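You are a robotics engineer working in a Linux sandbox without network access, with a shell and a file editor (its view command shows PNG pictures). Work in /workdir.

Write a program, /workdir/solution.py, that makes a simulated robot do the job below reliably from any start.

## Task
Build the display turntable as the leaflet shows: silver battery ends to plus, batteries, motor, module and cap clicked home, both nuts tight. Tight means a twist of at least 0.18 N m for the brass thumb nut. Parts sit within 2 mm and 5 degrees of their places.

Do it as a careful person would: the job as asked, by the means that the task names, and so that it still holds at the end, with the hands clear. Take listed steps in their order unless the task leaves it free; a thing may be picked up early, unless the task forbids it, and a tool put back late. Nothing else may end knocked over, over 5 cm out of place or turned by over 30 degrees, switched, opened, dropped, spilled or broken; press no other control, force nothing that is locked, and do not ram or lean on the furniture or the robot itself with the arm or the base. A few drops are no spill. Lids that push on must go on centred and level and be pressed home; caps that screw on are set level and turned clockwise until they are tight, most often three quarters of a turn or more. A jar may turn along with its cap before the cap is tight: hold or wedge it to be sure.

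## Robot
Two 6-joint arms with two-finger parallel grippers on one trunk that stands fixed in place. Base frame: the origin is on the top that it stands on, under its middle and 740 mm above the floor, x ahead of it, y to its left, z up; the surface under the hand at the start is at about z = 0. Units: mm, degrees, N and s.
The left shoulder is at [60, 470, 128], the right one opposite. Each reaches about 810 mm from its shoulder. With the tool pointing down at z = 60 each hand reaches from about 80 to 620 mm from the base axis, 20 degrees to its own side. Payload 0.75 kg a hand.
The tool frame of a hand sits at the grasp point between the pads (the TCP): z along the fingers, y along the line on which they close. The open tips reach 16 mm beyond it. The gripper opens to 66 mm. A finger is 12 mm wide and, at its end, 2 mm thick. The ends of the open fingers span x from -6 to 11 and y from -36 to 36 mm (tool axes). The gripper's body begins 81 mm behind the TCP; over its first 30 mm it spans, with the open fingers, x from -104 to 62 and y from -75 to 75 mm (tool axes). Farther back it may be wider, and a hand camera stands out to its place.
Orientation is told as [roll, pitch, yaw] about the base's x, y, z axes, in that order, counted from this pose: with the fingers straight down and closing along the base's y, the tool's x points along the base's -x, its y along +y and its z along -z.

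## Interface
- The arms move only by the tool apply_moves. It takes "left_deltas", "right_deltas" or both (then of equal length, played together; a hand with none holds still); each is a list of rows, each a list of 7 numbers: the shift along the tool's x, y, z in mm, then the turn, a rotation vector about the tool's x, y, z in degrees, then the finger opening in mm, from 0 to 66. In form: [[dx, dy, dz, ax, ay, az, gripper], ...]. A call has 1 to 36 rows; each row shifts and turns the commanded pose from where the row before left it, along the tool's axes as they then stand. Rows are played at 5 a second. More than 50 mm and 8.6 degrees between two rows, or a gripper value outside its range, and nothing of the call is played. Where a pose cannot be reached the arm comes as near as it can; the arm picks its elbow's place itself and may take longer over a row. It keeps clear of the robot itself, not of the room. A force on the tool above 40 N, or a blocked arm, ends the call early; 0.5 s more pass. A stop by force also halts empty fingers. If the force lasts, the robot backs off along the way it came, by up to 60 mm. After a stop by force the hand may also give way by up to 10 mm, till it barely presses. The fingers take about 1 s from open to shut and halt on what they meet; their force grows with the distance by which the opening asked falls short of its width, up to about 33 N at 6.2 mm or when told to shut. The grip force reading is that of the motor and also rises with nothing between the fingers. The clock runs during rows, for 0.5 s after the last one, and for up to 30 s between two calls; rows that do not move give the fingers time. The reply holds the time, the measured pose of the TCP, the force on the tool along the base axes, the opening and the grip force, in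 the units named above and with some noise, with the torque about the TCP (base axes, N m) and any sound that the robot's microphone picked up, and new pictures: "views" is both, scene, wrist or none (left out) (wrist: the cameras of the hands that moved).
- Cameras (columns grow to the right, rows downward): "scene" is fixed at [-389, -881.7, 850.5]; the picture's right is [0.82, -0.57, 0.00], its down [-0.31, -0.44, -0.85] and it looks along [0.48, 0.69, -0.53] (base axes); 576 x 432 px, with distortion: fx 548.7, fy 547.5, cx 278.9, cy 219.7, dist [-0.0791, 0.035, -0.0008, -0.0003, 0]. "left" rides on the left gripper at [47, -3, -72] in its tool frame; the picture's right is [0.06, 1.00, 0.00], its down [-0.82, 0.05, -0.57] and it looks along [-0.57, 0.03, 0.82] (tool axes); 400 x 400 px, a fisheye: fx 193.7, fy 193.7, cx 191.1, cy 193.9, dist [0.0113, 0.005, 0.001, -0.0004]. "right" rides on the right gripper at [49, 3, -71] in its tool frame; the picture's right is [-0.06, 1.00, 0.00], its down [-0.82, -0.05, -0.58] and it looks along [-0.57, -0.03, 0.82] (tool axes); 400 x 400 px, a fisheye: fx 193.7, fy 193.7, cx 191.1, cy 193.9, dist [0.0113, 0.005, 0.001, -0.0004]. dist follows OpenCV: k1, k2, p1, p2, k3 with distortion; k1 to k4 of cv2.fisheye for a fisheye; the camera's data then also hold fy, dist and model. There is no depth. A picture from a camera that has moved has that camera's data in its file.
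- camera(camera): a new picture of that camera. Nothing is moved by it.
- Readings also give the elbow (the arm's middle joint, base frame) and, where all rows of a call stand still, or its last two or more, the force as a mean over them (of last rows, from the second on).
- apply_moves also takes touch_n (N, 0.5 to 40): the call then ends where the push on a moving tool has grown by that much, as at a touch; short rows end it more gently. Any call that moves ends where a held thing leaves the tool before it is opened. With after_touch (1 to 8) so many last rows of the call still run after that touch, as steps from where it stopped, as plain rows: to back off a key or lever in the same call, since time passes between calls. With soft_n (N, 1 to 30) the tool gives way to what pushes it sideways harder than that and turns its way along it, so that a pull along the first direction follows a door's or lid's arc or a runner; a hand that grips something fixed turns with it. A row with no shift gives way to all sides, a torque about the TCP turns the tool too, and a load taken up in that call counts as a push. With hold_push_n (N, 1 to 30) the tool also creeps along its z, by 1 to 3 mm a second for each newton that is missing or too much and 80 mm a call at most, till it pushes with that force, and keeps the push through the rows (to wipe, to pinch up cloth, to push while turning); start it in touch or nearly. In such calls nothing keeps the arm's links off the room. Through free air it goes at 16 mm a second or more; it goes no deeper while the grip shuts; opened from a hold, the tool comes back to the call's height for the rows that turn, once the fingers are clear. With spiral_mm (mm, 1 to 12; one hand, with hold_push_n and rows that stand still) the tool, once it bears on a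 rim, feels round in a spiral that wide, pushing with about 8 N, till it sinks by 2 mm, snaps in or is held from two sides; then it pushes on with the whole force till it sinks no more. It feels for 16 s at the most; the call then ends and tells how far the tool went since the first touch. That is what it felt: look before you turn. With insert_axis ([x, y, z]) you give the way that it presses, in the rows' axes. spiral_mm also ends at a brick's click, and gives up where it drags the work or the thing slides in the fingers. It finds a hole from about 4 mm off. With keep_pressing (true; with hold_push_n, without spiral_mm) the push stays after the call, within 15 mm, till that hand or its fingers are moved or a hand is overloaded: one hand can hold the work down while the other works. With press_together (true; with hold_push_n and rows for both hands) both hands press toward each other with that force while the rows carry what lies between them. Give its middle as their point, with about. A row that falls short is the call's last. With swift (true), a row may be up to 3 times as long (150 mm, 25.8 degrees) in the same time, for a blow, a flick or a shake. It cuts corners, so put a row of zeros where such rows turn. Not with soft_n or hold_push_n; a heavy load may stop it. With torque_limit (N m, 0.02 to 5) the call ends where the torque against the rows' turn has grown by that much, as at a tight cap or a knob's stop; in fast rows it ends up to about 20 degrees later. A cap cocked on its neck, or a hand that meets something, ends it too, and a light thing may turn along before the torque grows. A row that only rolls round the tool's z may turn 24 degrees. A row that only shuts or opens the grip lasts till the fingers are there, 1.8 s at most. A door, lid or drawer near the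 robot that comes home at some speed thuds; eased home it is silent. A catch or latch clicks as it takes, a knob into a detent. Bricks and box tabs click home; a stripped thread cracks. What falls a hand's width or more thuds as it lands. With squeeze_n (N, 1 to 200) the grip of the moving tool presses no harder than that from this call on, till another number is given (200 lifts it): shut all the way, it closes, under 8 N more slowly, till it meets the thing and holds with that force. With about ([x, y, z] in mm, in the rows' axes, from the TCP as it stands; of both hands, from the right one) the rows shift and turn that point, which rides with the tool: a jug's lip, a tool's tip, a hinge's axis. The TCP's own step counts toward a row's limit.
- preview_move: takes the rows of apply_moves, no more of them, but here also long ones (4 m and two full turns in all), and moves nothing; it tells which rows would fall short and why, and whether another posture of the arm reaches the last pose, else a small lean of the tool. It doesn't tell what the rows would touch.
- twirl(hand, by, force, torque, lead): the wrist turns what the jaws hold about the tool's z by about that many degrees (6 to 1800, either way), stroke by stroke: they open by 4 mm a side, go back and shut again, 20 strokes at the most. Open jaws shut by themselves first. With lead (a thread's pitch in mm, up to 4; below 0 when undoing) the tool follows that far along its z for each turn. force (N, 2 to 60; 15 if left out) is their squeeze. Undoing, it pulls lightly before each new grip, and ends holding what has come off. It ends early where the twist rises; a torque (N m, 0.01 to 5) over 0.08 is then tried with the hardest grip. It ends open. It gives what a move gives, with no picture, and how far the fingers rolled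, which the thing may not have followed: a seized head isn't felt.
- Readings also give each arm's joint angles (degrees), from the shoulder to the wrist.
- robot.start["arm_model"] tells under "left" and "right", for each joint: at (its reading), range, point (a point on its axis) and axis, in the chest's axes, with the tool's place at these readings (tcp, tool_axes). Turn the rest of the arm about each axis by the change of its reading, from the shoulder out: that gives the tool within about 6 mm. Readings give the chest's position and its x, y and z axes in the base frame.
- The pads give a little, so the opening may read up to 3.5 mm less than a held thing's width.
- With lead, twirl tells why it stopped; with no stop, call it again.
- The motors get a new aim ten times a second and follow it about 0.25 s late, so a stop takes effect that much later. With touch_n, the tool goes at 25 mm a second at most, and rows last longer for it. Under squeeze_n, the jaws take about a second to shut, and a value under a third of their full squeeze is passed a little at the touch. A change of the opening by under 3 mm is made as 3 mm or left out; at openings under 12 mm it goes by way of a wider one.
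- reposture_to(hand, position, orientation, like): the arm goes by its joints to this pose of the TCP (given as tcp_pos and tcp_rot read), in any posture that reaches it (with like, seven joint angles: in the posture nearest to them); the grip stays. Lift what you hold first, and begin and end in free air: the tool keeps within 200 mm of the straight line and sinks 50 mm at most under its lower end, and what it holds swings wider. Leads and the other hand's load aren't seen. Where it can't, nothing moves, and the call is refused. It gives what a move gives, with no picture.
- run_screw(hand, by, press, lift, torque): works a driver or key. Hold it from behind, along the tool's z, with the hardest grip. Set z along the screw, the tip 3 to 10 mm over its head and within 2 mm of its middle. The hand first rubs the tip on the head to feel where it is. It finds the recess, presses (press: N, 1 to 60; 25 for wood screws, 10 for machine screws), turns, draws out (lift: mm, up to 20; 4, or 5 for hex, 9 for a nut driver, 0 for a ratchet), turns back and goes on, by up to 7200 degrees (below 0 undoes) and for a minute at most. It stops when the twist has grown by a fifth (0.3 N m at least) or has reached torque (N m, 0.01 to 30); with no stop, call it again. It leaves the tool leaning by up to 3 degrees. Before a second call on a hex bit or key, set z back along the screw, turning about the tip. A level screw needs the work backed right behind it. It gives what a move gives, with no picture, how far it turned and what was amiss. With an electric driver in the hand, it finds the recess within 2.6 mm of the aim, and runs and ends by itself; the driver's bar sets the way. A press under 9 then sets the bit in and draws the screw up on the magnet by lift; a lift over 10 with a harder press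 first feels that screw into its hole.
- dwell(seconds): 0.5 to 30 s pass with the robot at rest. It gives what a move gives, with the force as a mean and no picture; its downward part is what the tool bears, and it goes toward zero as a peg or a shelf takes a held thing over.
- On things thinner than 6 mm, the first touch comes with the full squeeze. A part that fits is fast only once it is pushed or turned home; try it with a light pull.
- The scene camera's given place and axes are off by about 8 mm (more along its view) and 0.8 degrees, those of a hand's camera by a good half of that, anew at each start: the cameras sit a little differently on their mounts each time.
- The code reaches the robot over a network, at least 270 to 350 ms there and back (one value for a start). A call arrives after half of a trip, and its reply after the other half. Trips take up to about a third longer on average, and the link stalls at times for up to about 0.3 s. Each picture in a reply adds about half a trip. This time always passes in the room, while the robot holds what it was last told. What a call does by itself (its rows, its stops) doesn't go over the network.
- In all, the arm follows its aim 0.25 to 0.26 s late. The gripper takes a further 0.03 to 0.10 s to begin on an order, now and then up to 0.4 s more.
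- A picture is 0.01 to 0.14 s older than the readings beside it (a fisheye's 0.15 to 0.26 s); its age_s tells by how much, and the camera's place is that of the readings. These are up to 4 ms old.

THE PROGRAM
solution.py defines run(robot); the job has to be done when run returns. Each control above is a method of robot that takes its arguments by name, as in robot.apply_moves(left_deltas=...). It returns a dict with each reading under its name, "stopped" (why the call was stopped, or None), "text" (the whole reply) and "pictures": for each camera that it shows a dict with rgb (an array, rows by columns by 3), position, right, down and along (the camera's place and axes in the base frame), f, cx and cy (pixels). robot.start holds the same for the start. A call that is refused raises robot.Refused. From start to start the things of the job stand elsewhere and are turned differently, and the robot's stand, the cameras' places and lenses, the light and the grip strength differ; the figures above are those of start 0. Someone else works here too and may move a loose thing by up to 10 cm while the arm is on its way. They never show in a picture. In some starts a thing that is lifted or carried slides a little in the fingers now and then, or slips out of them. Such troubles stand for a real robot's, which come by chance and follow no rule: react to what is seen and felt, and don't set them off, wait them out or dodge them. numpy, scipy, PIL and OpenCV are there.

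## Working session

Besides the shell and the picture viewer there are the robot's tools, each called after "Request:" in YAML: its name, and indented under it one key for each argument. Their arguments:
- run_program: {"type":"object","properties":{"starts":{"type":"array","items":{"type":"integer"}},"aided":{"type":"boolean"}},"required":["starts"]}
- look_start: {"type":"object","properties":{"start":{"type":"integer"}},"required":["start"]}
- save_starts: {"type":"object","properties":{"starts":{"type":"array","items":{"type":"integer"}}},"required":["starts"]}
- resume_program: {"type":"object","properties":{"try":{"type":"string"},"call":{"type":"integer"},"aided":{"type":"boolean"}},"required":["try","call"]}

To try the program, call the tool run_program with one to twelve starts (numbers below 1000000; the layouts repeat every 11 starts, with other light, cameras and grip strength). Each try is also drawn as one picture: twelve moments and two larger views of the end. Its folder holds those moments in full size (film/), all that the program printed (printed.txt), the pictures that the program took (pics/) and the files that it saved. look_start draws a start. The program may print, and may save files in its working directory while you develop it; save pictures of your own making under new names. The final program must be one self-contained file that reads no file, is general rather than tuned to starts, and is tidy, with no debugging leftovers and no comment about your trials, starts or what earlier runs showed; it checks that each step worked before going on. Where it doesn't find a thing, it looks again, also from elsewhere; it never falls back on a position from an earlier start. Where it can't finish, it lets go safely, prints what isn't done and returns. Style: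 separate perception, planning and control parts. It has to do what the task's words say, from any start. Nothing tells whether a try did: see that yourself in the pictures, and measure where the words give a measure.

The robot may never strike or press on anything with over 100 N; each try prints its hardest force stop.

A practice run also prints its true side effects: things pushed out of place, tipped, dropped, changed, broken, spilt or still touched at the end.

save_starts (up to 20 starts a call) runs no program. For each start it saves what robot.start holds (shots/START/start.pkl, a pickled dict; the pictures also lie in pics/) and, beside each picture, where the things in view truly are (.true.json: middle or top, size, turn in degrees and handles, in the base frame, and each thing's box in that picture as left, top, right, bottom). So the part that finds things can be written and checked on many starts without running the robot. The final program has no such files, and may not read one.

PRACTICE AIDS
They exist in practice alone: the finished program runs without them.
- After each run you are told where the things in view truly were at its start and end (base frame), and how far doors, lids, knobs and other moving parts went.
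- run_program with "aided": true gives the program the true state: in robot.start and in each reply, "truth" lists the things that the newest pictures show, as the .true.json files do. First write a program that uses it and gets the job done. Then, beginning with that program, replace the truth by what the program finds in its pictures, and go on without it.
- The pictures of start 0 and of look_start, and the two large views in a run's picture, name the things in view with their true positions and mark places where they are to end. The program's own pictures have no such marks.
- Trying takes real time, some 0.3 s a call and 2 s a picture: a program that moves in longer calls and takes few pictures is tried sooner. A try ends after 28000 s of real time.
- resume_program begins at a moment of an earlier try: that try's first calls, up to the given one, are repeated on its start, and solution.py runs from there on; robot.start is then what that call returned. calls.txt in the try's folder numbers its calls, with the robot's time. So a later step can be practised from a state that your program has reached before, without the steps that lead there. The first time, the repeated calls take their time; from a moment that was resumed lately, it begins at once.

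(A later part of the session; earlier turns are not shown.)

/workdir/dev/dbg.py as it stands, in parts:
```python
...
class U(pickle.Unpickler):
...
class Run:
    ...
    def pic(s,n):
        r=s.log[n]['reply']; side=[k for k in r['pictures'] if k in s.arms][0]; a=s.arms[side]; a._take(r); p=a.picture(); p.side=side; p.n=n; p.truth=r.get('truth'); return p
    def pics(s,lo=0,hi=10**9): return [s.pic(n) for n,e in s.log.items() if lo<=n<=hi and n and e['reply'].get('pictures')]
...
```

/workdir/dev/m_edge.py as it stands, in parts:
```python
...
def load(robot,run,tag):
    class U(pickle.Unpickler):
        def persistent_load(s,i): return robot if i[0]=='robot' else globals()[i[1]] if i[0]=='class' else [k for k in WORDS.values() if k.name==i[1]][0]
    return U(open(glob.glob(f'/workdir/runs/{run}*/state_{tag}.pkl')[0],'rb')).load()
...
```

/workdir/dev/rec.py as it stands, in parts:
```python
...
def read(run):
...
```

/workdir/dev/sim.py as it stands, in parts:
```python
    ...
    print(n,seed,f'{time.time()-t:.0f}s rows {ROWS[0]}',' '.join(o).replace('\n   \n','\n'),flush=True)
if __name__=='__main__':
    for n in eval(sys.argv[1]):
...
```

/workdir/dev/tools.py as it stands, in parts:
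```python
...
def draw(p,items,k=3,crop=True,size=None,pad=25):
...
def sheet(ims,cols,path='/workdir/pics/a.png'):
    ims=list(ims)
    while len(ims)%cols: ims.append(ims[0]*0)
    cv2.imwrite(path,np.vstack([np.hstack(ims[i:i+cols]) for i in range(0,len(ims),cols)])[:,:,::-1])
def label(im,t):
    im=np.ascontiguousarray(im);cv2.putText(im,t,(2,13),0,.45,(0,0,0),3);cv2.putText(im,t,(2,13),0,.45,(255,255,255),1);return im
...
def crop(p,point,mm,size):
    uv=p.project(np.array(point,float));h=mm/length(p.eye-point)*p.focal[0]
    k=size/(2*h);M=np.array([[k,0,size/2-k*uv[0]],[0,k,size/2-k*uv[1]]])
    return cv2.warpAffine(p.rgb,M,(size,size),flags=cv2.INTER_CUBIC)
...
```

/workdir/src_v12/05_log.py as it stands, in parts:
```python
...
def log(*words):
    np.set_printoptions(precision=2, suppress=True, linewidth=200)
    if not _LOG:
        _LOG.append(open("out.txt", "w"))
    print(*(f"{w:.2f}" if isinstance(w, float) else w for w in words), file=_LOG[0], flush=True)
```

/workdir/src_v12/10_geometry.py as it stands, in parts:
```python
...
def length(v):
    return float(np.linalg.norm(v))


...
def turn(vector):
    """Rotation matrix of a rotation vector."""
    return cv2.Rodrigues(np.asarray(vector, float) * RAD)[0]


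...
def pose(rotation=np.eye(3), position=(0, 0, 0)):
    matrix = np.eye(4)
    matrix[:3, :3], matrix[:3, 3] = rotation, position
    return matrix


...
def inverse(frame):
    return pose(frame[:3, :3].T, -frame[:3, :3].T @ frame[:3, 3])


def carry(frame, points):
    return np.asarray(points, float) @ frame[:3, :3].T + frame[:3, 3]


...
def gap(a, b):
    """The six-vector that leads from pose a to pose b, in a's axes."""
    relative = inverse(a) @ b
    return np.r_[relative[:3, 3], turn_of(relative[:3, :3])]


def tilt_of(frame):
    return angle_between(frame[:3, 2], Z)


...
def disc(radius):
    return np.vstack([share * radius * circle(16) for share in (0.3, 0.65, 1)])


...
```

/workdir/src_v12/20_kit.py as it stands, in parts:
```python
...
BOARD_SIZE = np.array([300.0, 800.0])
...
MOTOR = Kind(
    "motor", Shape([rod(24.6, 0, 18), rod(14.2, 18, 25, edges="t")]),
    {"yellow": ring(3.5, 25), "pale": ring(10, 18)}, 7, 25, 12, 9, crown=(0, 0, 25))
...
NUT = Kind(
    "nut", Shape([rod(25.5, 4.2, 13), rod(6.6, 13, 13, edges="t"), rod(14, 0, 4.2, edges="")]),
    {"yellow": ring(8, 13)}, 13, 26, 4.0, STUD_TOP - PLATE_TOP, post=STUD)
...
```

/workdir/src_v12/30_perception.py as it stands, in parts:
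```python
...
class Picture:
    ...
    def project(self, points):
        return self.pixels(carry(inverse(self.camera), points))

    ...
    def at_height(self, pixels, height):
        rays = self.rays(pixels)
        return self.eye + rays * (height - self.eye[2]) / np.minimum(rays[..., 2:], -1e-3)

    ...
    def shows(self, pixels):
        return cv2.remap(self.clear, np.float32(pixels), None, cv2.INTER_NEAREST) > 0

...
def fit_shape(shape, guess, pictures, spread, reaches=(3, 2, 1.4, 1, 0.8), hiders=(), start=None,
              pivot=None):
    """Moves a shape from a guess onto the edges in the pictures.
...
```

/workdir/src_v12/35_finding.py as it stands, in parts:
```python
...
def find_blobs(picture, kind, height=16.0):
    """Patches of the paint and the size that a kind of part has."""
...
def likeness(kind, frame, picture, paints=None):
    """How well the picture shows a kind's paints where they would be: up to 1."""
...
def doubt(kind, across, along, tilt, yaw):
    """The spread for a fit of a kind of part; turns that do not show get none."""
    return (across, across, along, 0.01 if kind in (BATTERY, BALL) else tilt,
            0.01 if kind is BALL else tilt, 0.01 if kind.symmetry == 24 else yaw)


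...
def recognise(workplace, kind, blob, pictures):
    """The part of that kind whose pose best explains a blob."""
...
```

```bash
cd /workdir; cat src/30_perception.py; cat dev/m_full.py; cat dev/tools.py
```

```text
# =====================================================================================
# Perception
# =====================================================================================

# Hues as log(red / green) + i log(blue / green), counted from the mat's; with the least
# share of its full hue at which a paint is taken for itself.
GREY, WOOD = 0.09 - 0.09j, 0.29 - 0.42j
HUES = {"green": (-0.43 - 0.44j, 0.25), "teal": (-0.7 - 0.04j, 0.22), "blue": (-0.29 + 0.44j, 0.3),
        "red": (1.0 - 0.18j, 0.3), "yellow": (0.3 - 1.1j, 0.55)}


def camera_pose(shot):
    axes = np.array([shot["right"], shot["down"], shot["along"]], float).T
    return pose(Rotation.from_matrix(axes).as_matrix(), shot["position"])


class Picture:
    """A picture of a hand's fisheye camera, with where the hand was."""

    def __init__(self, shot, joints, opening, calibration):
        self.rgb = np.asarray(shot["rgb"])
        self.focal = np.array([shot["f"], shot.get("fy", shot["f"])])
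        self.middle = np.array([shot["cx"], shot["cy"]])
        self.bend = np.r_[np.asarray(shot["dist"], float)[3::-1], 1.0]
        self.joints, self.fingers, self._slopes = joints, Fingers(opening), {}
        self.calibration = calibration
        self.locate(calibration)

    def locate(self, calibration):
        self.hand = calibration.hand(self.joints)
        self.camera = self.hand @ calibration.mount
        self.eye = self.camera[:3, 3]

    def from_hand(self):
        """The same picture in the hand's own frame."""
        view = copy.copy(self)
        view.hand, view.camera = np.eye(4), inverse(self.hand) @ self.camera
        view.eye = view.camera[:3, 3]
        return view

    def pixels(self, points):
        """Pixels of points that are given in the camera's frame."""
        radius = np.hypot(points[..., 0], points[..., 1])
        angle = np.arctan2(radius, points[..., 2])
        scale = angle * np.polyval(self.bend, angle ** 2) / np.maximum(radius, 1e-9)
        return self.middle + self.focal * points[..., :2] * scale[..., None]

    def project(self, points):
        return self.pixels(carry(inverse(self.camera), points))

    def rays(self, pixels):
        flat = (np.asarray(pixels, float) - self.middle) / self.focal
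        bent = angle = np.linalg.norm(flat, axis=-1, keepdims=True)
        for _ in range(5):
            angle = bent / np.polyval(self.bend, angle ** 2)
        rays = np.concatenate([unit(flat) * np.sin(angle), np.cos(angle)], -1)
        return rays @ self.camera[:3, :3].T

    def at_height(self, pixels, height):
        rays = self.rays(pixels)
        return self.eye + rays * (height - self.eye[2]) / np.minimum(rays[..., 2:], -1e-3)

    def in_frame(self, pixels):
        size = np.array(self.rgb.shape[1::-1])
        inside = ((pixels > 3) & (pixels < size - 4)).all(-1) & (pixels[..., 1] < 0.85 * size[1])
        return inside & (np.linalg.norm(pixels - self.middle, axis=-1) < 200)

    @cached_property
    def clear(self):
        """One where the picture shows the scene, and not the fingers or the lens's rim."""
        grid = np.stack(np.meshgrid(np.arange(1, 400, 4), np.arange(1, 400, 4)), -1) + 0.5
        far = self.eye + 500 * self.rays(grid.reshape(-1, 2))
        back = inverse(self.hand)
        hidden = self.fingers.hides(carry(back, self.eye), carry(back, far), 4.0)
        clear = self.in_frame(grid) & ~hidden.reshape(grid.shape[:2])
        return cv2.resize(np.uint8(clear), self.rgb.shape[1::-1], interpolation=cv2.INTER_NEAREST)

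    def plan(self, centre, size, height, scale):
        """A grid on a level plane, with rows along x, and its pixels."""
        axes = [centre[k] + (np.arange(int(size[k] / scale)) + 0.5) * scale - size[k] / 2
                for k in range(2)]
        points = np.stack([*np.meshgrid(*axes, indexing="ij"),
                           np.full((len(axes[0]), len(axes[1])), float(height))], -1)
        return points, np.float32(self.project(points))

    def paint(self, name, pixels):
        """How much these pixels, given in rows, look like a paint: from 0 to 1."""
        rgb = cv2.remap(self.rgb, np.float32(pixels), None, cv2.INTER_LINEAR).astype(np.float32)
        tone = np.log(rgb + 4) - np.float32(self.calibration.mat_tone)
        hue = (tone[..., 0] - tone[..., 1]) + 1j * (tone[..., 2] - tone[..., 1])
        if name in HUES:
            full, least = HUES[name]
            share = (hue - GREY) / (full - GREY) * (1 + 0.5 * ramp(np.median(rgb, -1), 215, 245))
            unclipped = ramp(rgb.min(-1), 228, 205)
            return ramp(share.real, least, least + 0.15) * ramp(abs(np.angle(share)), 0.52, 0.32) * unclipped
        share = hue / WOOD
        grey = ramp(share.real, 0.07, 0.18) * ramp(share.real, 0.8, 0.5) * ramp(abs(share.imag), 0.3, 0.18)
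        if name == "black":
            return grey * ramp(tone.mean(-1), 0.0, -0.3) * ramp(share.imag, -0.03, 0.05)
        return np.maximum(grey * ramp(tone.mean(-1), -1.0, -0.65), ramp(rgb.min(-1), 215, 240))

    def grey(self, points):
        return cv2.remap(self.rgb, np.float32(self.project(points))[None], None, cv2.INTER_LINEAR).mean(-1)

    def shows(self, pixels):
        return cv2.remap(self.clear, np.float32(pixels), None, cv2.INTER_NEAREST) > 0

    def slopes(self, blur):
        """Gradients of the linear light, and the gain that turns them into grey levels."""
        if blur not in self._slopes:
            light = cv2.GaussianBlur((self.rgb.astype(np.float32) / 255) ** 2.2, (0, 0), blur)
            level = cv2.GaussianBlur(light, (0, 0), 1.0).mean(2) + 0.005
            self._slopes[blur] = (cv2.Scharr(light, -1, 1, 0) / 32, cv2.Scharr(light, -1, 0, 1) / 32,
                                  255 / 2.2 * level ** (1 / 2.2 - 1) * np.hypot(1, blur - 0.5))
        return self._slopes[blur]

    def edges_near(self, pixels, normals, reach, blur):
        """For each pixel, how far along its normal an edge lies, and how sure that is."""
        steps = np.arange(-int(5 * max(reach, 1)), int(5 * max(reach, 1)) + 1) * 0.5
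        line = np.float32(pixels[:, None] + steps[:, None] * normals[:, None])
        dx, dy, gain = (cv2.remap(layer, line, None, cv2.INTER_CUBIC) for layer in self.slopes(blur))
        nx, ny = np.float32(normals[:, None, :1]), np.float32(normals[:, None, 1:])
        across = np.linalg.norm(dx * nx + dy * ny, axis=2)
        along = np.linalg.norm(dy * nx - dx * ny, axis=2)
        before, here, after = across[:, :-2], across[:, 1:-1], across[:, 2:]
        peak = (here > before) & (here >= after)
        place = steps[1:-1] + peak * 0.25 * (before - after) / np.minimum(
            before - 2 * here + after, -1e-9)
        strength = np.maximum(((across - 1.5 * along) * gain)[:, 1:-1] - 2, 0)
        weight = peak * strength / (strength + 6) * np.exp(-0.5 * (place / reach) ** 2)
        total = weight.sum(1)
        return (weight * place).sum(1) / (total + 1e-9), total / (total + 0.2)


@dataclass
class Fit:
    """A shape's pose as found in pictures."""
    pose: np.ndarray
    score: float
    information: np.ndarray
    points: int


def visible_contour(shape, frame, picture, hiders):
    """The edge points of a shape at that pose which the picture can show."""
    contour = shape.contour(carry(inverse(frame), picture.eye))
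    points = carry(frame, contour[0])
    seen = picture.in_frame(picture.project(points))
    if not isinstance(shape, Fingers):
        for hider, place in [(picture.fingers, picture.hand), *hiders]:
            back = inverse(place)
            seen[seen] = ~hider.hides(carry(back, picture.eye), carry(back, points[seen]), 1.2)
    return [column[seen] for column in contour]


def edge_equations(contour, frame, picture, reach, grain=0.0):
    """Offsets of the picture's edges from the contour, their weights and their Jacobian.

    Its columns are the pose's six-vector, and a swelling of the outline by light and shade.
    """
    points, tangents, outward = contour[:3]
    to_camera = inverse(picture.camera) @ frame
    local = carry(to_camera, points)
    pixels = picture.pixels(local)
    slopes = np.stack([picture.pixels(local + 0.1 * axis) - pixels
                       for axis in to_camera[:3, :3].T], -1) * 10
    along = unit(np.einsum("nij,nj->ni", slopes, tangents))
    normals = np.c_[-along[:, 1], along[:, 0]]
    blur = max(0.5, round(2 * grain * picture.focal[0] / length(local.mean(0))) / 2)
    offsets, weights = picture.edges_near(pixels, normals, reach, blur)
    pull = np.einsum("ni,nij->nj", normals, slopes)
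    swell = np.linalg.norm(pull, axis=1) * np.sign((pull * outward).sum(1))
    return offsets, weights, np.c_[pull, np.cross(points, pull) * RAD, swell]


def fit_shape(shape, guess, pictures, spread, reaches=(3, 2, 1.4, 1, 0.8), hiders=(), start=None,
              pivot=None):
    """Moves a shape from a guess onto the edges in the pictures.

    `spread` is how far the guess may be off, along and about its own axes or those of a pivot.
    """
    frame = guess if start is None else start
    offset = np.eye(4) if pivot is None else inverse(pivot) @ guess
    to_pivot = np.kron(np.eye(2), offset[:3, :3])
    to_pivot[:3, 3:] = np.cross(offset[:3, 3], offset[:3, :3].T).T * RAD
    prior = to_pivot.T / np.square(spread, dtype=float) @ to_pivot
    information, found = np.zeros((6, 6)), np.zeros(0)
    for reach in reaches:
        contours = [(visible_contour(shape, frame, p, hiders), p) for p in pictures]
        contours = [(contour, p) for contour, p in contours if len(contour[0]) > 5]
        if not contours:
            return Fit(frame, 0.0, np.zeros((6, 6)), 0)
        for _ in range(2):
            offsets, found, jacobian = map(np.concatenate, zip(
                *(edge_equations(contour, frame, p, reach, shape.grain) for contour, p in contours)))
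            weighted = jacobian.T * found / max(reach, 1) ** 2
            normal = weighted @ jacobian
            weighted = weighted[:6] - np.outer(normal[6, :6], weighted[6]) / (normal[6, 6] + shape.swell ** -2)
            information = weighted @ jacobian[:, :6]
            back = np.kron(np.eye(2), frame[:3, :3].T @ guess[:3, :3])
            step = np.linalg.solve(information + back @ prior @ back.T,
                                   weighted @ offsets - back @ prior @ gap(guess, frame))
            frame = frame @ nudge(step)
    return Fit(frame, float(found.mean()), information, len(found))


def chassis_guesses(picture):
    """Rough poses of the chassis: a dark deck in a pale surround, with a teal socket."""
    scale = 2.5
    points, pixels = picture.plan((350, 20), (560, 760), DECK, scale)
    rgb, clear = cv2.remap(picture.rgb, pixels, None, cv2.INTER_LINEAR), picture.shows(pixels)
    if clear.sum() < 2000:
        return []
    tone = np.log(rgb.astype(np.float32) + 8)
    bright = tone.mean(2)
    dark = np.clip((np.percentile(bright[clear], 70) - 0.22 - bright) / 0.15, -1, 1) * clear
    teal = tone[..., 1] - tone[..., 0]
    teal = cv2.GaussianBlur(np.clip((teal - cv2.medianBlur(np.uint8(np.clip(
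        teal * 100 + 128, 0, 255)), 15) / np.float32(100) + 1.28) / 0.15, 0, 1) * clear, (0, 0), 3)
    grid = np.stack(np.meshgrid(*[(np.arange(121) - 60) * scale] * 2, indexing="ij"), -1)
    guesses = []
    for yaw in range(0, 360, 8):
        local = grid @ turn(Z * yaw)[:2, :2]
        beyond = (abs(local) - (75, 95)).max(-1)
        deck = np.float32((beyond < 0) & (beyond > -35)) - ((beyond > 0) & (beyond < 25))
        socket = np.float32((abs(local - (53, 19.5)) < (12, 18)).all(-1))
        score = (cv2.filter2D(np.float32(dark), -1, deck / abs(deck).sum())
                 + 2 * cv2.filter2D(np.float32(teal), -1, socket / socket.sum()))
        best = np.unravel_index(score.argmax(), score.shape)
        guesses.append((score[best], shift(*points[best][:2], 0) @ spin(yaw)))
    return [guess for _, guess in sorted(guesses, key=lambda item: -item[0])[:4]]


def search_chassis(picture, guesses):
    """The best fit of the chassis from rough guesses, or None."""
    fits = []
    for guess in guesses:
        for step in ((0, 0), (8, 0), (-8, 0), (0, 8), (0, -8)):
            fits.append(fit_shape(CHASSIS, guess @ shift(*step, 0), [picture], (30, 30, 10, 4, 4, 8),
                                  (7, 5, 4, 3, 2, 1.4, 1, 0.8)))
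            if fits[-1].score > 0.62 and fits[-1].points > 250:
                return fits[-1]
    best = max(fits, key=lambda fit: fit.score * (fit.points > 250), default=None)
    return best if best and best.score > 0.5 and best.points > 250 else None


def commonest_tone(tones):
    hues = tones - tones.mean(1, keepdims=True)
    usual = np.median(hues, 0)
    for spread in (0.1, 0.05, 0.03, 0.03):
        weights = np.exp(-0.5 * np.square((hues - usual) / spread).sum(1)) + 1e-12
        usual = weights @ hues / weights.sum()
    return weights @ tones / weights.sum()


class Calibration:
    """What an arm's readings are off by, learnt from pictures of the chassis and the fingers.

    The unknowns are the six joints' zeros, the camera's seat, and the chassis's x, y and yaw.
    """

    SPREAD = np.array([0.01, 1.0, 1.0, 3, 3, 3, 4, 4, 4, 0.4, 0.4, 0.4, 1e3, 1e3, 1e2])

    def __init__(self, chain, mount):
        self.chain, self.given_mount = chain, mount
        self.chassis_views, self.finger_views, self.mat_samples = [], [], []
        self.mat_tone = None
        self.adopt(np.zeros(15))

    def adopt(self, values):
        self.values = values
        self.zeros = values[:6]
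        self.mount = self.given_mount @ nudge(values[6:12])
        self.chassis = shift(values[12], values[13], 0) @ spin(values[14])

    def hand(self, joints):
        return self.chain.forward(joints + self.zeros)

    @staticmethod
    def _whitener(fit, noise):
        """Weights for a fit's six-vector, given noise that the picture knows nothing of."""
        cover = np.linalg.inv(fit.information + 1e-6 * np.eye(6)) + np.diag(np.square(noise))
        return np.linalg.cholesky(np.linalg.inv(cover)).T

    def add_chassis(self, picture, fit):
        if not self.chassis_views:
            self.adopt(np.r_[self.values[:12], fit.pose[:2, 3], heading(fit.pose[:3, 0])])
        self.chassis_views.append((picture.joints, inverse(picture.camera) @ fit.pose,
                                   self._whitener(fit, [0.2] * 3 + [0.06] * 3)))
        grid = itertools.product(np.linspace(-140, 140, 29), np.linspace(-300, 300, 61), [BOARD_TOP])
        around = [point for point in grid if abs(point[0]) > 90 or abs(point[1]) > 110]
        pixels = np.float32(picture.project(carry(fit.pose, around))[None])
        colours = cv2.remap(picture.rgb, pixels, None, cv2.INTER_LINEAR)[picture.shows(pixels)]
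        self.mat_samples.append(np.log(colours + 4.0))
        self.mat_tone = commonest_tone(np.vstack(self.mat_samples))

    def add_fingers(self, picture, fit):
        self.finger_views.append((inverse(picture.camera) @ fit.pose,
                                  self._whitener(fit, [0.3] * 3 + [0.3] * 3)))

    def solve(self):
        def residuals(values):
            self.adopt(values)
            parts = [values / self.SPREAD]
            for joints, seen, weights in self.chassis_views:
                parts.append(weights @ gap(self.hand(joints) @ self.mount @ seen, self.chassis))
            for seen, weights in self.finger_views:
                parts.append(weights @ gap(self.mount @ seen, np.eye(4)))
            return np.concatenate(parts)

        values = self.values
        for round_ in range(4):
            errors = residuals(values)
            slopes = np.stack([residuals(values + 1e-3 * way) - errors
                               for way in np.eye(len(values))], 1) / 1e-3
            weights = np.ones(len(errors))
            for _ in range(4 if round_ else 1):
                step = -np.linalg.solve(slopes.T * weights @ slopes, slopes.T * weights @ errors)
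                weights[len(values):] = 1 / (1 + ((errors + slopes @ step)[len(values):] / 3) ** 2)
            values = values + step
        self.adopt(values)


def find_fingers(picture):
    """Where the fingers truly are before the camera, or None."""
    starts = [picture.hand @ shift(x, y, 0) for x in (0, 4, -4) for y in (0, 4, -4)]
    fits = [fit_shape(picture.fingers, picture.hand, [picture], (5, 5, 5, 0.5, 0.5, 0.5),
                      (6, 4, 3, 2, 1.4, 1), start=start) for start in starts]
    best = max(fits, key=lambda fit: fit.score)
    return best if best.score > 0.5 else None
from rec import Rec
import pickle, json, glob, time, traceback
WORDS={'battery':BATTERY,'module':MODULE,'motor':MOTOR,'white':WHITE,'yellow':YELLOW,'blue':BLUE,'red d':RED,'top plate':PLATE,'nut':NUT,'ball':BALL,'platter':PLATTER,'cap':CAP}
class Pk(pickle.Pickler):
    def persistent_id(s,o):
        if isinstance(o,Kind): return ('kind',o.name)
        if isinstance(o,Rec): return ('robot',)
        if isinstance(o,type) and o.__name__ in globals() and globals()[o.__name__] is o and o is not Rec and o.__module__==Kind.__module__: return ('class',o.__name__)
    def reducer_override(s,o):
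        if type(o).__module__==Kind.__module__ and not isinstance(o,type) and hasattr(o,'__dict__'):
            d={k:v for k,v in o.__dict__.items() if k not in('_slopes','clear','staggers')}|({'_slopes':{}} if isinstance(o,Picture) else {})
            return object.__new__,(type(o),),d
        return NotImplemented
def load(robot,run,tag):
    class U(pickle.Unpickler):
        def persistent_load(s,i): return robot if i[0]=='robot' else globals()[i[1]] if i[0]=='class' else [k for k in WORDS.values() if k.name==i[1]][0]
    return U(open(glob.glob(f'/workdir/runs/{run}*/state_{tag}.pkl')[0],'rb')).load()
_install=Builder.install; _run=run; T0=time.time()
WP=[None]
def install(self,kind,seat):
    WP[0]=self
    robot=self.crew.arms[0].robot; i=len(LEAFLET)-len(self.steps)
    with open(f'state_{i}.pkl','wb') as f: Pk(f).dump(self)
    log('STEP',i,kind.name,'call',robot.n,'sim',max(a.reply['time_s'] for a in self.crew.arms),'wall',time.time()-T0,'cpu',time.process_time())
    _install(self,kind,seat)
Builder.install=install
CAP_S=3800; CAP_T=9; TR=[0]; _eh=Builder.empty_hands
def eh(self): TR[0]+=1; _eh(self)
Builder.empty_hands=eh
_take=Arm._take; KNOWN=('stops so far','time_s','left_','right_','chest','left joints','right joints','pictures','truth')
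def take(self,reply):
    _take(self,reply)
    if reply['time_s']>CAP_S or TR[0]>CAP_T: raise RuntimeError('DEV CAP')
    x=[l for l in reply['text'].splitlines() if not l.startswith(KNOWN)]
    if x and x!=['heard: snap'] and self.robot.n: log('  !!',self.robot.n,x,self.hand[:3,3],self.width)
Arm._take=take
def report(arm,tag):
    k=arm.load; arm.robot.note('inhand',kind=k.name,side=arm.side,grasp=arm.held,held=arm.held); TT=arm.reply.get('truth') or []
    T=[t for t in TT if any(w in t['name'] and v is k for w,v in WORDS.items()) and abs(t['centre'][2]-arm.hand[2,3])<28 and length(np.subtract(t['centre'],arm.hand[:3,3]))<50]
    C=[t for t in TT if 'chassis' in t['name']]; e=''
    if T and C:
        w=WP[0].workplace; est=carry(inverse(w.chassis)@arm.hand@arm.held,(0,0,k.height/2)); tr=turn(Z*(-90-C[0]['yaw']))@(np.array(T[0]['centre'])-(*C[0]['centre'][:2],0))
        xa=unit((inverse(w.chassis)@arm.hand)[:3,0]*(X+Y)); d=est-tr
        if length(tr[:2])<110: e=f'ERR {arm.side} {k.name}| {d[0]:.2f} {d[1]:.2f} {d[2]:.2f} {d@xa:.2f} {d@np.cross(xa,Z):.2f}'
    log('    pic',arm.robot.n,'held',arm.held[:3,3],'tilt',tilt_of(arm.hand@arm.held),'w',arm.width,[(t['centre'],t['tilt']) for t in T],e)
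_slid=Handler.has_slid
def has_slid(arm,picture):
    res=_slid(arm,picture); report(arm,'hover'); return res
Handler.has_slid=staticmethod(has_slid)
RESUME=None; UNTIL=16
def run(robot):
    robot=Rec(robot)
    try:
        if RESUME:
            b=load(robot,*RESUME); b.scout.staggers=itertools.cycle((1.0,-1.0,0.5,0.0))
            for a in b.crew.arms: a._take(robot.start); a._forget_aim(); a.opening=float(np.clip(a.width,0,66))
            while len(b.steps)>16-UNTIL: b.install(*b.steps[0]); b.steps.pop(0)
            b.withdraw()
        else: _run(robot)
    except Exception: log(traceback.format_exc()); print(traceback.format_exc()[-150:])
    import resource; log('END',robot.n,time.time()-T0,'cpu',time.process_time(),'MB',resource.getrusage(0).ru_maxrss//1000)
from lib import *
import lib, rec, pickle, time
np.set_printoptions(precision=2,suppress=True,linewidth=200)
class Fake:
    def __init__(s,start): s.start=start
def pictures_of(log):
    """arms, [(side, Picture, entry)]"""
    arms={s:Arm(Fake(log[0]['reply']),s) for s in('left','right')};out=[]
    for e in log:
        r=e['reply']
        if not r or 'left_tcp_pos' not in r: continue
        for s,c in r['pictures'].items():
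            if s in arms:
                a=arms[s];a._take(r);out.append((s,Picture(c,a.joints,a.width,a.calibration),e))
    return arms,out
def draw(p,items,k=3,crop=True,size=None,pad=25):
    im=cv2.resize(p.rgb,None,fx=k,fy=k,interpolation=cv2.INTER_CUBIC);U=[]
    for it,col in zip(items,[(255,0,255),(0,255,0),(0,255,255),(255,255,0)]*9):
        sh,fr=it[:2];c=visible_contour(sh,fr,p,it[2] if len(it)>2 else ());uv=p.project(carry(fr,c[0]));U.append(uv)
        for a in uv: cv2.circle(im,tuple(((a+.5)*k-.5).round().astype(int)),1 if k>4 else 0,col,-1)
    if crop and len(U[0]):
        m=(U[0].min(0)+U[0].max(0))/2*k;h=int((np.ptp(U[0],axis=0).max()/2+pad)*k)
        im=cv2.getRectSubPix(im,(2*h,2*h),(float(round(m[0]))+.5,float(round(m[1]))+.5))
    return cv2.resize(im,(size,size),interpolation=cv2.INTER_AREA) if size else im
def sheet(ims,cols,path='/workdir/pics/a.png'):
    ims=list(ims)
    while len(ims)%cols: ims.append(ims[0]*0)
    cv2.imwrite(path,np.vstack([np.hstack(ims[i:i+cols]) for i in range(0,len(ims),cols)])[:,:,::-1])
def label(im,t):
    im=np.ascontiguousarray(im);cv2.putText(im,t,(2,13),0,.45,(0,0,0),3);cv2.putText(im,t,(2,13),0,.45,(255,255,255),1);return im
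def calibrated(run):
    """arms, pictures with the note of their call; calibration redone from 'calib' pictures"""
    import os
    log=rec.read(run);arms,P=pictures_of(log)
    notes={e['n']:e for e in log if e['name'].startswith('note')}
    cache=f'/workdir/dev/cal_{run}.pkl'
    if os.path.exists(cache): vals=pickle.load(open(cache,'rb'))
    else:
        vals={}
        for side,a in arms.items():
            c=a.calibration;ps=[(p,e) for s,p,e in P if s==side]
            f=find_fingers(ps[0][0]);c.add_fingers(ps[0][0],f);c.solve()
            for p,e in ps:
                if notes.get(e['n'],{}).get('name')!='note:calib': continue
                p.locate(c)
                f=(c.chassis_views and search_chassis(p,[c.chassis])) or search_chassis(p,chassis_guesses(p))
                if f: c.add_chassis(p,f);c.solve()
            vals[side]=c.values
        pickle.dump(vals,open(cache,'wb'))
    out=[]
    for s,a in arms.items(): a.calibration.adopt(vals[s])
    for s,p,e in P:
        p.locate(arms[s].calibration);p.side=s;p.n=e['n'];n=notes.get(e['n'],{})
        p.tag=n.get('name','note:')[5:];p.thing=n.get('args',{}).get('thing');p.truth=e['reply'].get('truth');out.append(p)
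    return arms,out
def crop(p,point,mm,size):
    uv=p.project(np.array(point,float));h=mm/length(p.eye-point)*p.focal[0]
    k=size/(2*h);M=np.array([[k,0,size/2-k*uv[0]],[0,k,size/2-k*uv[1]]])
    return cv2.warpAffine(p.rgb,M,(size,size),flags=cv2.INTER_CUBIC)
def uncache(ps):
    for p in ps:
        p._slopes={}
        for k in('light','tone','paints'): p.__dict__.pop(k,None)
def ground_view(p,centre,size,height,scale):
    pts,px=p.plan(centre,size,height,scale); return cv2.remap(p.rgb,px,None,cv2.INTER_LINEAR),px,pts
def finger_mask(p): return p.clear
```

```bash
cd /workdir/dev; cat > t200.py <<'EOF'
from dbg import *
import sys
cases=[]
for s,step in ((57,3),(62,3),(63,3),(56,3),(66,3)):
    R=Run(f'040_start{s}'); w=R.w(step)
    ps=[]
    for n,e in R.log.items():
        r=e['reply']
        if not n or not r.get('pictures'): continue
        T=[t for t in r.get('truth') or [] if 'motor' in t['name'] and t['tilt']>20]
        if not T: continue
        p=R.pic(n); c=np.array(T[0]['centre'],float); d=length(p.eye-c)
        if p.shows(p.project(c)[None,None])[0,0] : ps.append((d,n,p,T[0]))
    ps.sort(key=lambda x:x[0])
    print(s,len(ps),[(round(d),n) for d,n,p,t in ps[:10]],ps[0][3])
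    for d,n,p,t in ps[:14]: p._slopes={}
    cases.append((s,w,[(n,p,t) for d,n,p,t in ps[:14]]))
    del R
import copyreg
ims=[]
for s,w,ps in cases:
    for n,p,t in ps[:12:2]: ims.append(label(crop(p,t['centre'],36,200),f'{s} {n} {length(p.eye-t["centre"]):.0f}'))
    while len(ims)%6: ims.append(ims[0]*0)
sheet(ims,6)
EOF
python3 t200.py
```

```text
57 129 [(146, 529), (150, 1256), (150, 76), (152, 1324), (161, 1244), (165, 528), (165, 1323), (170, 394), (173, 1170), (178, 203)] {'name': 'round motor', 'centre': [201.0, 250.0, 17.0], 'size': [26.0, 26.0, 24.0], 'yaw': -139.0, 'tilt': 35, 'foot_top_z': [-4.0, 37.0]}
62 155 [(49, 365), (50, 363), (129, 335), (141, 79), (148, 339), (148, 322), (149, 396), (153, 1455), (156, 306), (156, 353)] {'name': 'round motor', 'centre': [203.0, 156.0, 17.0], 'size': [26.0, 26.0, 24.0], 'yaw': 56.0, 'tilt': 42, 'foot_top_z': [-4.0, 39.0]}
63 85 [(81, 1690), (82, 1688), (94, 130), (94, 128), (111, 1691), (118, 95), (121, 131), (121, 850), (129, 1678), (133, 135)] {'name': 'round motor', 'centre': [201.0, 390.0, 17.0], 'size': [26.0, 26.0, 24.0], 'yaw': 118.0, 'tilt': 37, 'foot_top_z': [-4.0, 37.0]}
56 119 [(92, 750), (92, 749), (92, 747), (140, 738), (143, 79), (144, 737), (145, 524), (145, 631), (150, 912), (158, 904)] {'name': 'round motor', 'centre': [313.0, 522.0, 47.0], 'size': [26.0, 26.0, 24.0], 'yaw': 8.0, 'tilt': 42, 'foot_top_z': [28.0, 66.0]}
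66 106 [(136, 1134), (140, 153), (144, 87), (150, 131), (152, 1121), (152, 124), (152, 1392), (153, 122), (157, 809), (163, 151)] {'name': 'round motor', 'centre': [150.0, 350.0, 17.0], 'size': [26.0, 26.0, 24.0], 'yaw': 80.0, 'tilt': 31, 'foot_top_z': [-2.0, 35.0]}
```

View /workdir/pics/a.png

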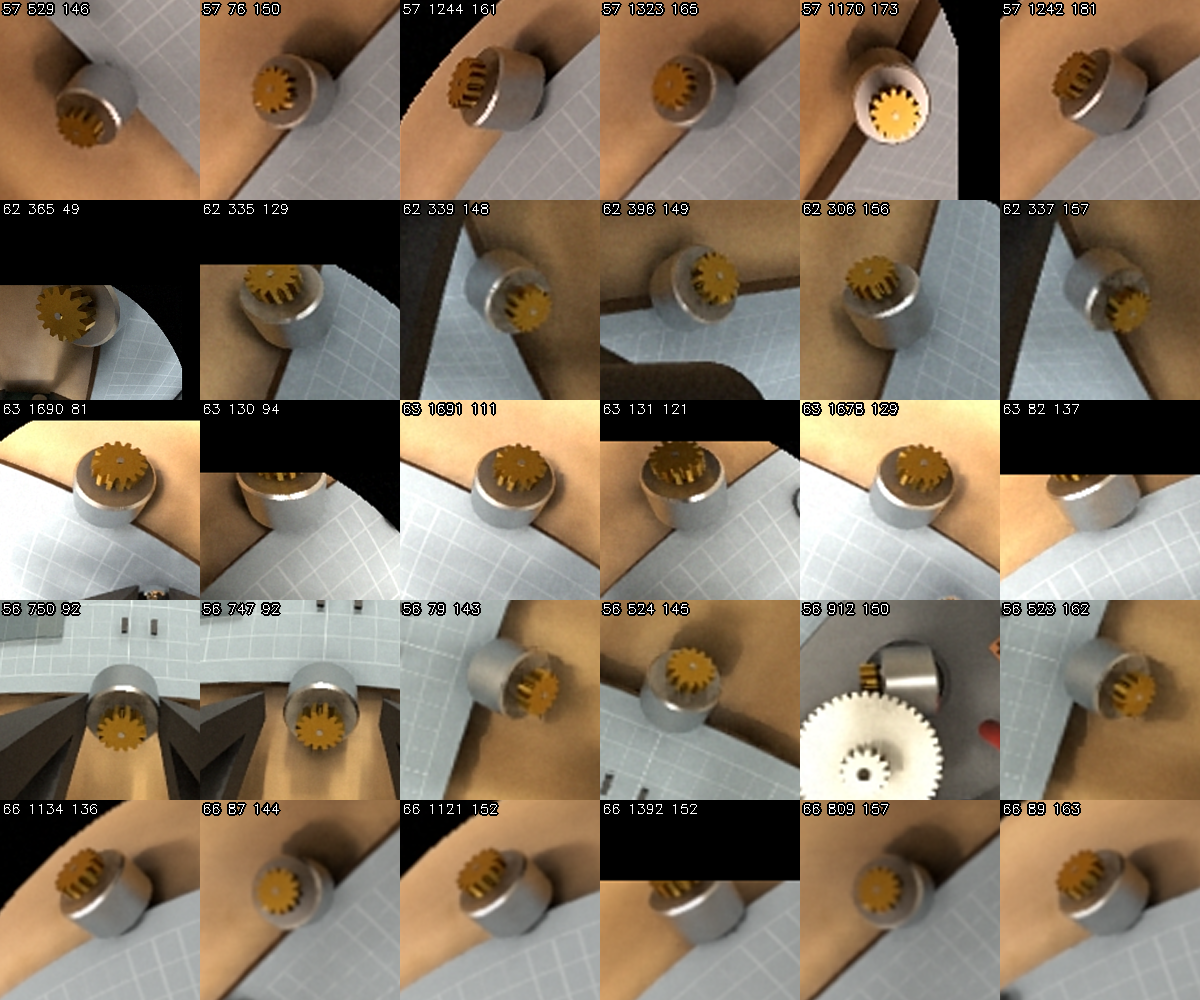

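```bash
cd /workdir/dev; cat > t201.py <<'EOF'
from dbg import *
import io
class P(pickle.Pickler):
    def persistent_id(s,o):
        if isinstance(o,Kind): return ('kind',o.name)
cases=[]
for s,step in ((57,3),(62,3),(63,3),(56,3),(66,3)):
    R=Run(f'040_start{s}'); w=R.w(step)
    ps=[]
    for n,e in R.log.items():
        r=e['reply']
        if not n or not r.get('pictures'): continue
        T=[t for t in r.get('truth') or [] if 'motor' in t['name'] and t['tilt']>20 and t['centre'][2]<20]
        if not T: continue
        p=R.pic(n); c=np.array(T[0]['centre'],float); d=length(p.eye-c)
        if p.shows(p.project(c+disc(22))[None]).all() and d<330:
            p.__dict__.pop('clear'); p.t=T[0]; ps.append(p)
    seen=[];keep=[]
    for p in ps:
        if all(length(p.eye-q.eye)>12 for q in keep): keep.append(p)
    print(s,len(keep),[(p.n,round(length(p.eye-p.t['centre']))) for p in keep])
    cases.append((s,w,keep)); del R
P(open('motor_cases.pkl','wb')).dump(cases)
EOF
python3 t201.py; ls -la motor_cases.pkl
```

```text
57 24 [(76, 150), (89, 237), (91, 249), (129, 283), (344, 225), (352, 226), (354, 213), (366, 229), (367, 250), (372, 275), (393, 185), (394, 170), (398, 226), (400, 258), (446, 292), (528, 165), (529, 146), (940, 305), (1156, 205), (1188, 195), (1240, 320), (1242, 181), (1323, 165), (1324, 152)]
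62 33 [(79, 141), (169, 230), (172, 250), (224, 245), (242, 187), (263, 220), (276, 239), (277, 212), (279, 257), (281, 308), (306, 156), (353, 156), (367, 166), (382, 175), (383, 166), (429, 224), (432, 318), (457, 222), (760, 226), (783, 236), (784, 263), (801, 253), (828, 261), (1050, 205), (1066, 225), (1068, 248), (1308, 201), (1309, 216), (1373, 240), (1390, 237), (1404, 257), (1407, 247), (1531, 240)]
63 26 [(79, 141), (110, 157), (183, 227), (451, 238), (500, 185), (543, 227), (555, 228), (568, 229), (569, 240), (572, 276), (595, 202), (597, 183), (850, 121), (852, 186), (854, 170), (860, 233), (932, 181), (934, 165), (1068, 182), (1070, 163), (1500, 233), (1666, 167), (1668, 139), (1678, 129), (1688, 82), (1691, 111)]
56 16 [(79, 143), (107, 271), (109, 304), (215, 232), (218, 231), (220, 275), (421, 295), (425, 236), (426, 228), (452, 220), (454, 289), (477, 330), (479, 254), (480, 225), (523, 162), (524, 145)]
66 23 [(87, 144), (89, 163), (97, 233), (99, 241), (122, 153), (124, 152), (131, 150), (151, 163), (459, 290), (503, 222), (513, 273), (515, 220), (528, 225), (529, 240), (533, 299), (535, 302), (561, 224), (563, 244), (608, 289), (809, 157), (811, 166), (1152, 279), (1390, 187)]
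-rw-r--r-- 1 agent agent 60057320 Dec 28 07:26 motor_cases.pkl
```

```bash
cd /workdir/dev; cat > t202.py <<'EOF'
from dbg import *
import sys
cases=U(open('motor_cases.pkl','rb')).load()
def true_pose(w,t):
    c=np.array(t['centre'],float)+Z*0; l=carry(inverse(w.mat),c)[:2]; ax=np.argmax(abs(l)-BOARD_SIZE/2)
    hinge=np.cross(Z,w.mat[:3,ax]*np.sign(l[ax])); r=turn(hinge*t['tilt'])
    return pose(r,c-Z-r@(12.5*Z))
if __name__=='__main__':
  ims=[]
  for s,w,ps in cases:
    # best pose from all near pictures
    ps=[p for p in ps if length(p.eye-p.t['centre'])<235]
    g=true_pose(w,ps[0].t); F=fit_shape(MOTOR.shape,g,sorted(ps,key=lambda p:length(p.eye-p.t['centre']))[:6],doubt(MOTOR,5,5,5,1),(5,4,3,2,1.4,1,.8))
    print(s,gap(g,F.pose),F.score,tilt_of(F.pose))
    for p in ps[:9]:
        f=fit_shape(MOTOR.shape,F.pose,[p],doubt(MOTOR,2,2,3,1),(2,1.4,1,.8))
        bl=[b for b in find_blobs(p,MOTOR) if length(b.at_height(25)-carry(F.pose,25*Z))<14]
        bn=[b for b in find_blobs(p,NUT) if length(b.at_height(25)-carry(F.pose,25*Z))<14]
        r=[recognise(w,MOTOR,b,[p]) for b in bl[:1]]+[recognise(w,NUT,b,[p]) for b in bn[:1]]
        print('  ',p.n,round(length(p.eye-p.t['centre'])),'fit %.2f'%f.score,'y %.2f pale %.2f'%(likeness(MOTOR,f.pose,p,['yellow']),likeness(MOTOR,f.pose,p,['pale'])),[round(b.strength,2) for b in bl],[(x.kind.name,round(float(x.score),2),round(tilt_of(x.pose)),round(length(x.position-F.pose[:3,3]))) for x in r])
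        if len(ims)<6*(1+[c[0] for c in cases].index(s)): ims.append(draw(p,[(MOTOR.shape,f.pose)],k=6,size=200,pad=10))
    while len(ims)%6: ims.append(ims[0]*0)
  sheet(ims,6)
EOF
python3 t202.py
```

```text
57 [-3.93 -0.65  2.48  0.63 -1.94  0.  ] 0.6313838789921224 36.940949038608125
   76 150 fit 0.62 y 1.00 pale 0.58 [0.78] [('motor', 0.34, 38, 1), ('nut', 0.52, 0, 11)]
   344 225 fit 0.63 y 1.00 pale 0.40 [0.81] [('motor', 0.24, 39, 1), ('nut', 0.48, 37, 4)]
   352 226 fit 0.62 y 1.00 pale 0.44 [0.8] [('motor', 0.26, 39, 2), ('nut', 0.39, 34, 6)]
   354 213 fit 0.58 y 1.00 pale 0.40 [0.82] [('motor', 0.25, 0, 13), ('nut', 0.44, 32, 6)]
   366 229 fit 0.68 y 1.00 pale 0.41 [0.84] [('motor', 0.44, 0, 10), ('nut', 0.49, 34, 4)]
   393 185 fit 0.68 y 1.00 pale 0.50 [0.82] [('motor', 0.4, 0, 11), ('nut', 0.52, 0, 11)]
   394 170 fit 0.63 y 1.00 pale 0.40 [0.83] [('motor', 0.24, 36, 0), ('nut', 0.33, 29, 7)]
   398 226 fit 0.60 y 1.00 pale 0.41 [0.82] [('motor', 0.35, 0, 11), ('nut', 0.49, 38, 5)]
   528 165 fit 0.65 y 1.00 pale 0.54 [0.8] [('motor', 0.38, 0, 11), ('nut', 0.51, 0, 11)]
62 [-2.58 -3.21  3.44 -0.51 -0.27 -0.  ] 0.6179899979263751 43.281978162041966
   79 141 fit 0.66 y 1.00 pale 0.46 [0.79] [('motor', 0.29, 44, 1), ('nut', 0.44, 0, 15)]
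   169 230 fit 0.65 y 1.00 pale 0.40 [0.81] [('motor', 0.26, 0, 15), ('nut', 0.4, 15, 13)]
   242 187 fit 0.69 y 1.00 pale 0.80 [0.75] [('motor', 0.29, 0, 15), ('nut', 0.1, 0, 38)]
   263 220 fit 0.62 y 1.00 pale 0.40 [0.82] [('motor', 0.3, 38, 1), ('nut', 0.33, 40, 5)]
   277 212 fit 0.65 y 1.00 pale 0.40 [0.81] [('motor', 0.32, 0, 14), ('nut', 0.35, 42, 5)]
   306 156 fit 0.63 y 1.00 pale 0.65 [0.71] [('motor', 0.38, 43, 1), ('nut', 0.39, 0, 18)]
   353 156 fit 0.61 y 1.00 pale 0.45 [0.79] [('motor', 0.26, 26, 7), ('nut', 0.52, 0, 12)]
   367 166 fit 0.64 y 1.00 pale 0.65 [0.71] [('motor', 0.39, 42, 0), ('nut', 0.41, 24, 13)]
   382 175 fit 0.56 y 1.00 pale 0.53 [0.74] [('motor', 0.28, 44, 1), ('nut', 0.38, 41, 7)]
63 [-8.79  1.22  1.39 -2.59 21.03 -0.03] 0.3630069469755903 16.11444180498133
   79 141 fit 0.45 y 0.86 pale 0.52 [0.79] [('motor', 0.24, 41, 4), ('nut', 0.58, 0, 8)]
   110 157 fit 0.25 y 0.98 pale 0.50 [0.78] [('motor', 0.21, 44, 8), ('nut', 0.48, 34, 5)]
   183 227 fit 0.44 y 0.75 pale 0.52 [0.8] [('motor', 0.23, 38, 4), ('nut', 0.46, 0, 9)]
   500 185 fit 0.31 y 0.97 pale 0.68 [0.75] [('motor', 0.23, 39, 4), ('nut', 0.42, 0, 12)]
   543 227 fit 0.44 y 1.00 pale 0.63 [0.7] [('motor', 0.25, 0, 11), ('nut', 0.41, 35, 6)]
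   555 228 fit 0.54 y 1.00 pale 0.54 [0.77] [('motor', 0.24, 38, 4), ('nut', 0.38, 0, 11)]
   568 229 fit 0.45 y 0.86 pale 0.40 [0.84] [('motor', 0.25, 22, 6), ('nut', 0.46, 0, 9)]
   595 202 fit 0.47 y 0.75 pale 0.51 [0.82] [('motor', 0.39, 0, 9), ('nut', 0.5, 38, 3)]
   597 183 fit 0.38 y 0.80 pale 0.53 [0.79] [('motor', 0.25, 39, 4), ('nut', 0.42, 0, 12)]
56 [-8.73  0.07  2.42  0.62 -0.42 -0.  ] 0.5283544907514078 44.387993993542935
   79 143 fit 0.55 y 1.00 pale 0.40 [0.82] [('motor', 0.21, 46, 2), ('nut', 0.36, 59, 10)]
   215 232 fit 0.54 y 1.00 pale 0.40 [0.71] [('motor', 0.31, 0, 15), ('nut', 0.24, 51, 15)]
   218 231 fit 0.67 y 1.00 pale 0.70 [0.82] [('motor', 0.43, 47, 1), ('nut', 0.38, 48, 3)]
   426 228 fit 0.63 y 1.00 pale 0.48 [0.8] [('motor', 0.29, 45, 2), ('nut', 0.3, 54, 9)]
   452 220 fit 0.60 y 1.00 pale 0.42 [0.84] [('motor', 0.24, 44, 1), ('nut', 0.36, 68, 4)]
   480 225 fit 0.55 y 1.00 pale 0.40 [0.81] [('motor', 0.21, 44, 2), ('nut', 0.33, 28, 12)]
   523 162 fit 0.58 y 1.00 pale 0.42 [0.8] [('motor', 0.23, 43, 2), ('nut', 0.43, 0, 21)]
   524 145 fit 0.63 y 1.00 pale 0.68 [0.81] [('motor', 0.4, 44, 0), ('nut', 0.39, 17, 12)]
66 [-3.46 -0.15  2.55  0.   -1.55  0.  ] 0.47907025138154713 31.55121454204736
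   87 144 fit 0.54 y 1.00 pale 0.83 [0.76] [('motor', 0.4, 32, 1), ('nut', 0.41, 0, 9)]
   89 163 fit 0.65 y 1.00 pale 0.48 [0.81] [('motor', 0.29, 32, 1), ('nut', 0.35, 30, 12)]
   97 233 fit 0.54 y 1.00 pale 0.41 [0.84] [('motor', 0.24, 0, 11), ('nut', 0.4, 33, 5)]
   122 153 fit 0.42 y 1.00 pale 0.40 [0.82] [('motor', 0.15, 30, 2), ('nut', 0.41, 0, 12)]
   124 152 fit 0.43 y 1.00 pale 0.40 [0.83] [('motor', 0.2, 58, 13), ('nut', 0.32, 0, 20)]
   131 150 fit 0.53 y 1.00 pale 0.48 [0.76] [('motor', 0.24, 33, 3), ('nut', 0.43, 0, 14)]
   151 163 fit 0.48 y 1.00 pale 0.45 [0.78] [('motor', 0.2, 32, 1), ('nut', 0.41, 0, 12)]
   503 222 fit 0.60 y 1.00 pale 0.40 [0.84] [('motor', 0.22, 34, 1), ('nut', 0.43, 33, 5)]
   515 220 fit 0.53 y 1.00 pale 0.40 [0.82] [('motor', 0.27, 0, 12), ('nut', 0.32, 27, 9)]
```

```bash
cd /workdir/dev; cat > t203.py <<'EOF'
# cache: first-survey pictures of runs + truth
from dbg import *
import os,re
class P(pickle.Pickler):
    def persistent_id(s,o):
        if isinstance(o,Kind): return ('kind',o.name)
os.makedirs('surv',exist_ok=True)
for d in sorted(glob.glob('/workdir/runs/03[89]_start*')):
    name=os.path.basename(d); txt=open(d+'/out.txt').read()
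    n0=int(re.search(r'STEP 0 \w+ call (\d+)',txt).group(1)); k=int(re.search(r'SURVEY (\d+)',txt).group(1))
    R=Run(name,0,n0); w=R.w(0); ps=R.pics(1,n0)[-k:]
    T={}
    for p in ps:
        for t in p.truth: T[(t['name'],tuple(np.round(np.array(t['centre'][:2])/8)))]=t
    P(open(f'surv/{name}.pkl','wb')).dump((w,ps,list(T.values())))
    print(name,len(ps),len(T),end='; ')
EOF
python3 t203.py; du -sh surv; df -h /workdir | tail -1
```

```text
038_start33 16 17; 038_start34 16 22; 038_start35 16 22; 038_start36 16 21; 038_start37 16 22; 038_start38 16 22; 038_start39 16 22; 038_start40 16 22; 038_start41 16 22; 038_start42 16 21; 038_start43 16 17; 039_start44 16 21; 039_start45 16 16; 039_start46 16 22; 039_start47 16 21; 039_start48 16 21; 039_start49 16 25; 039_start50 16 22; 039_start51 16 23; 039_start52 16 22; 039_start53 16 20; 039_start54 16 16; 039_start55 16 21; 177M	surv
/dev/vda        252G   15G   67G  18% /
```

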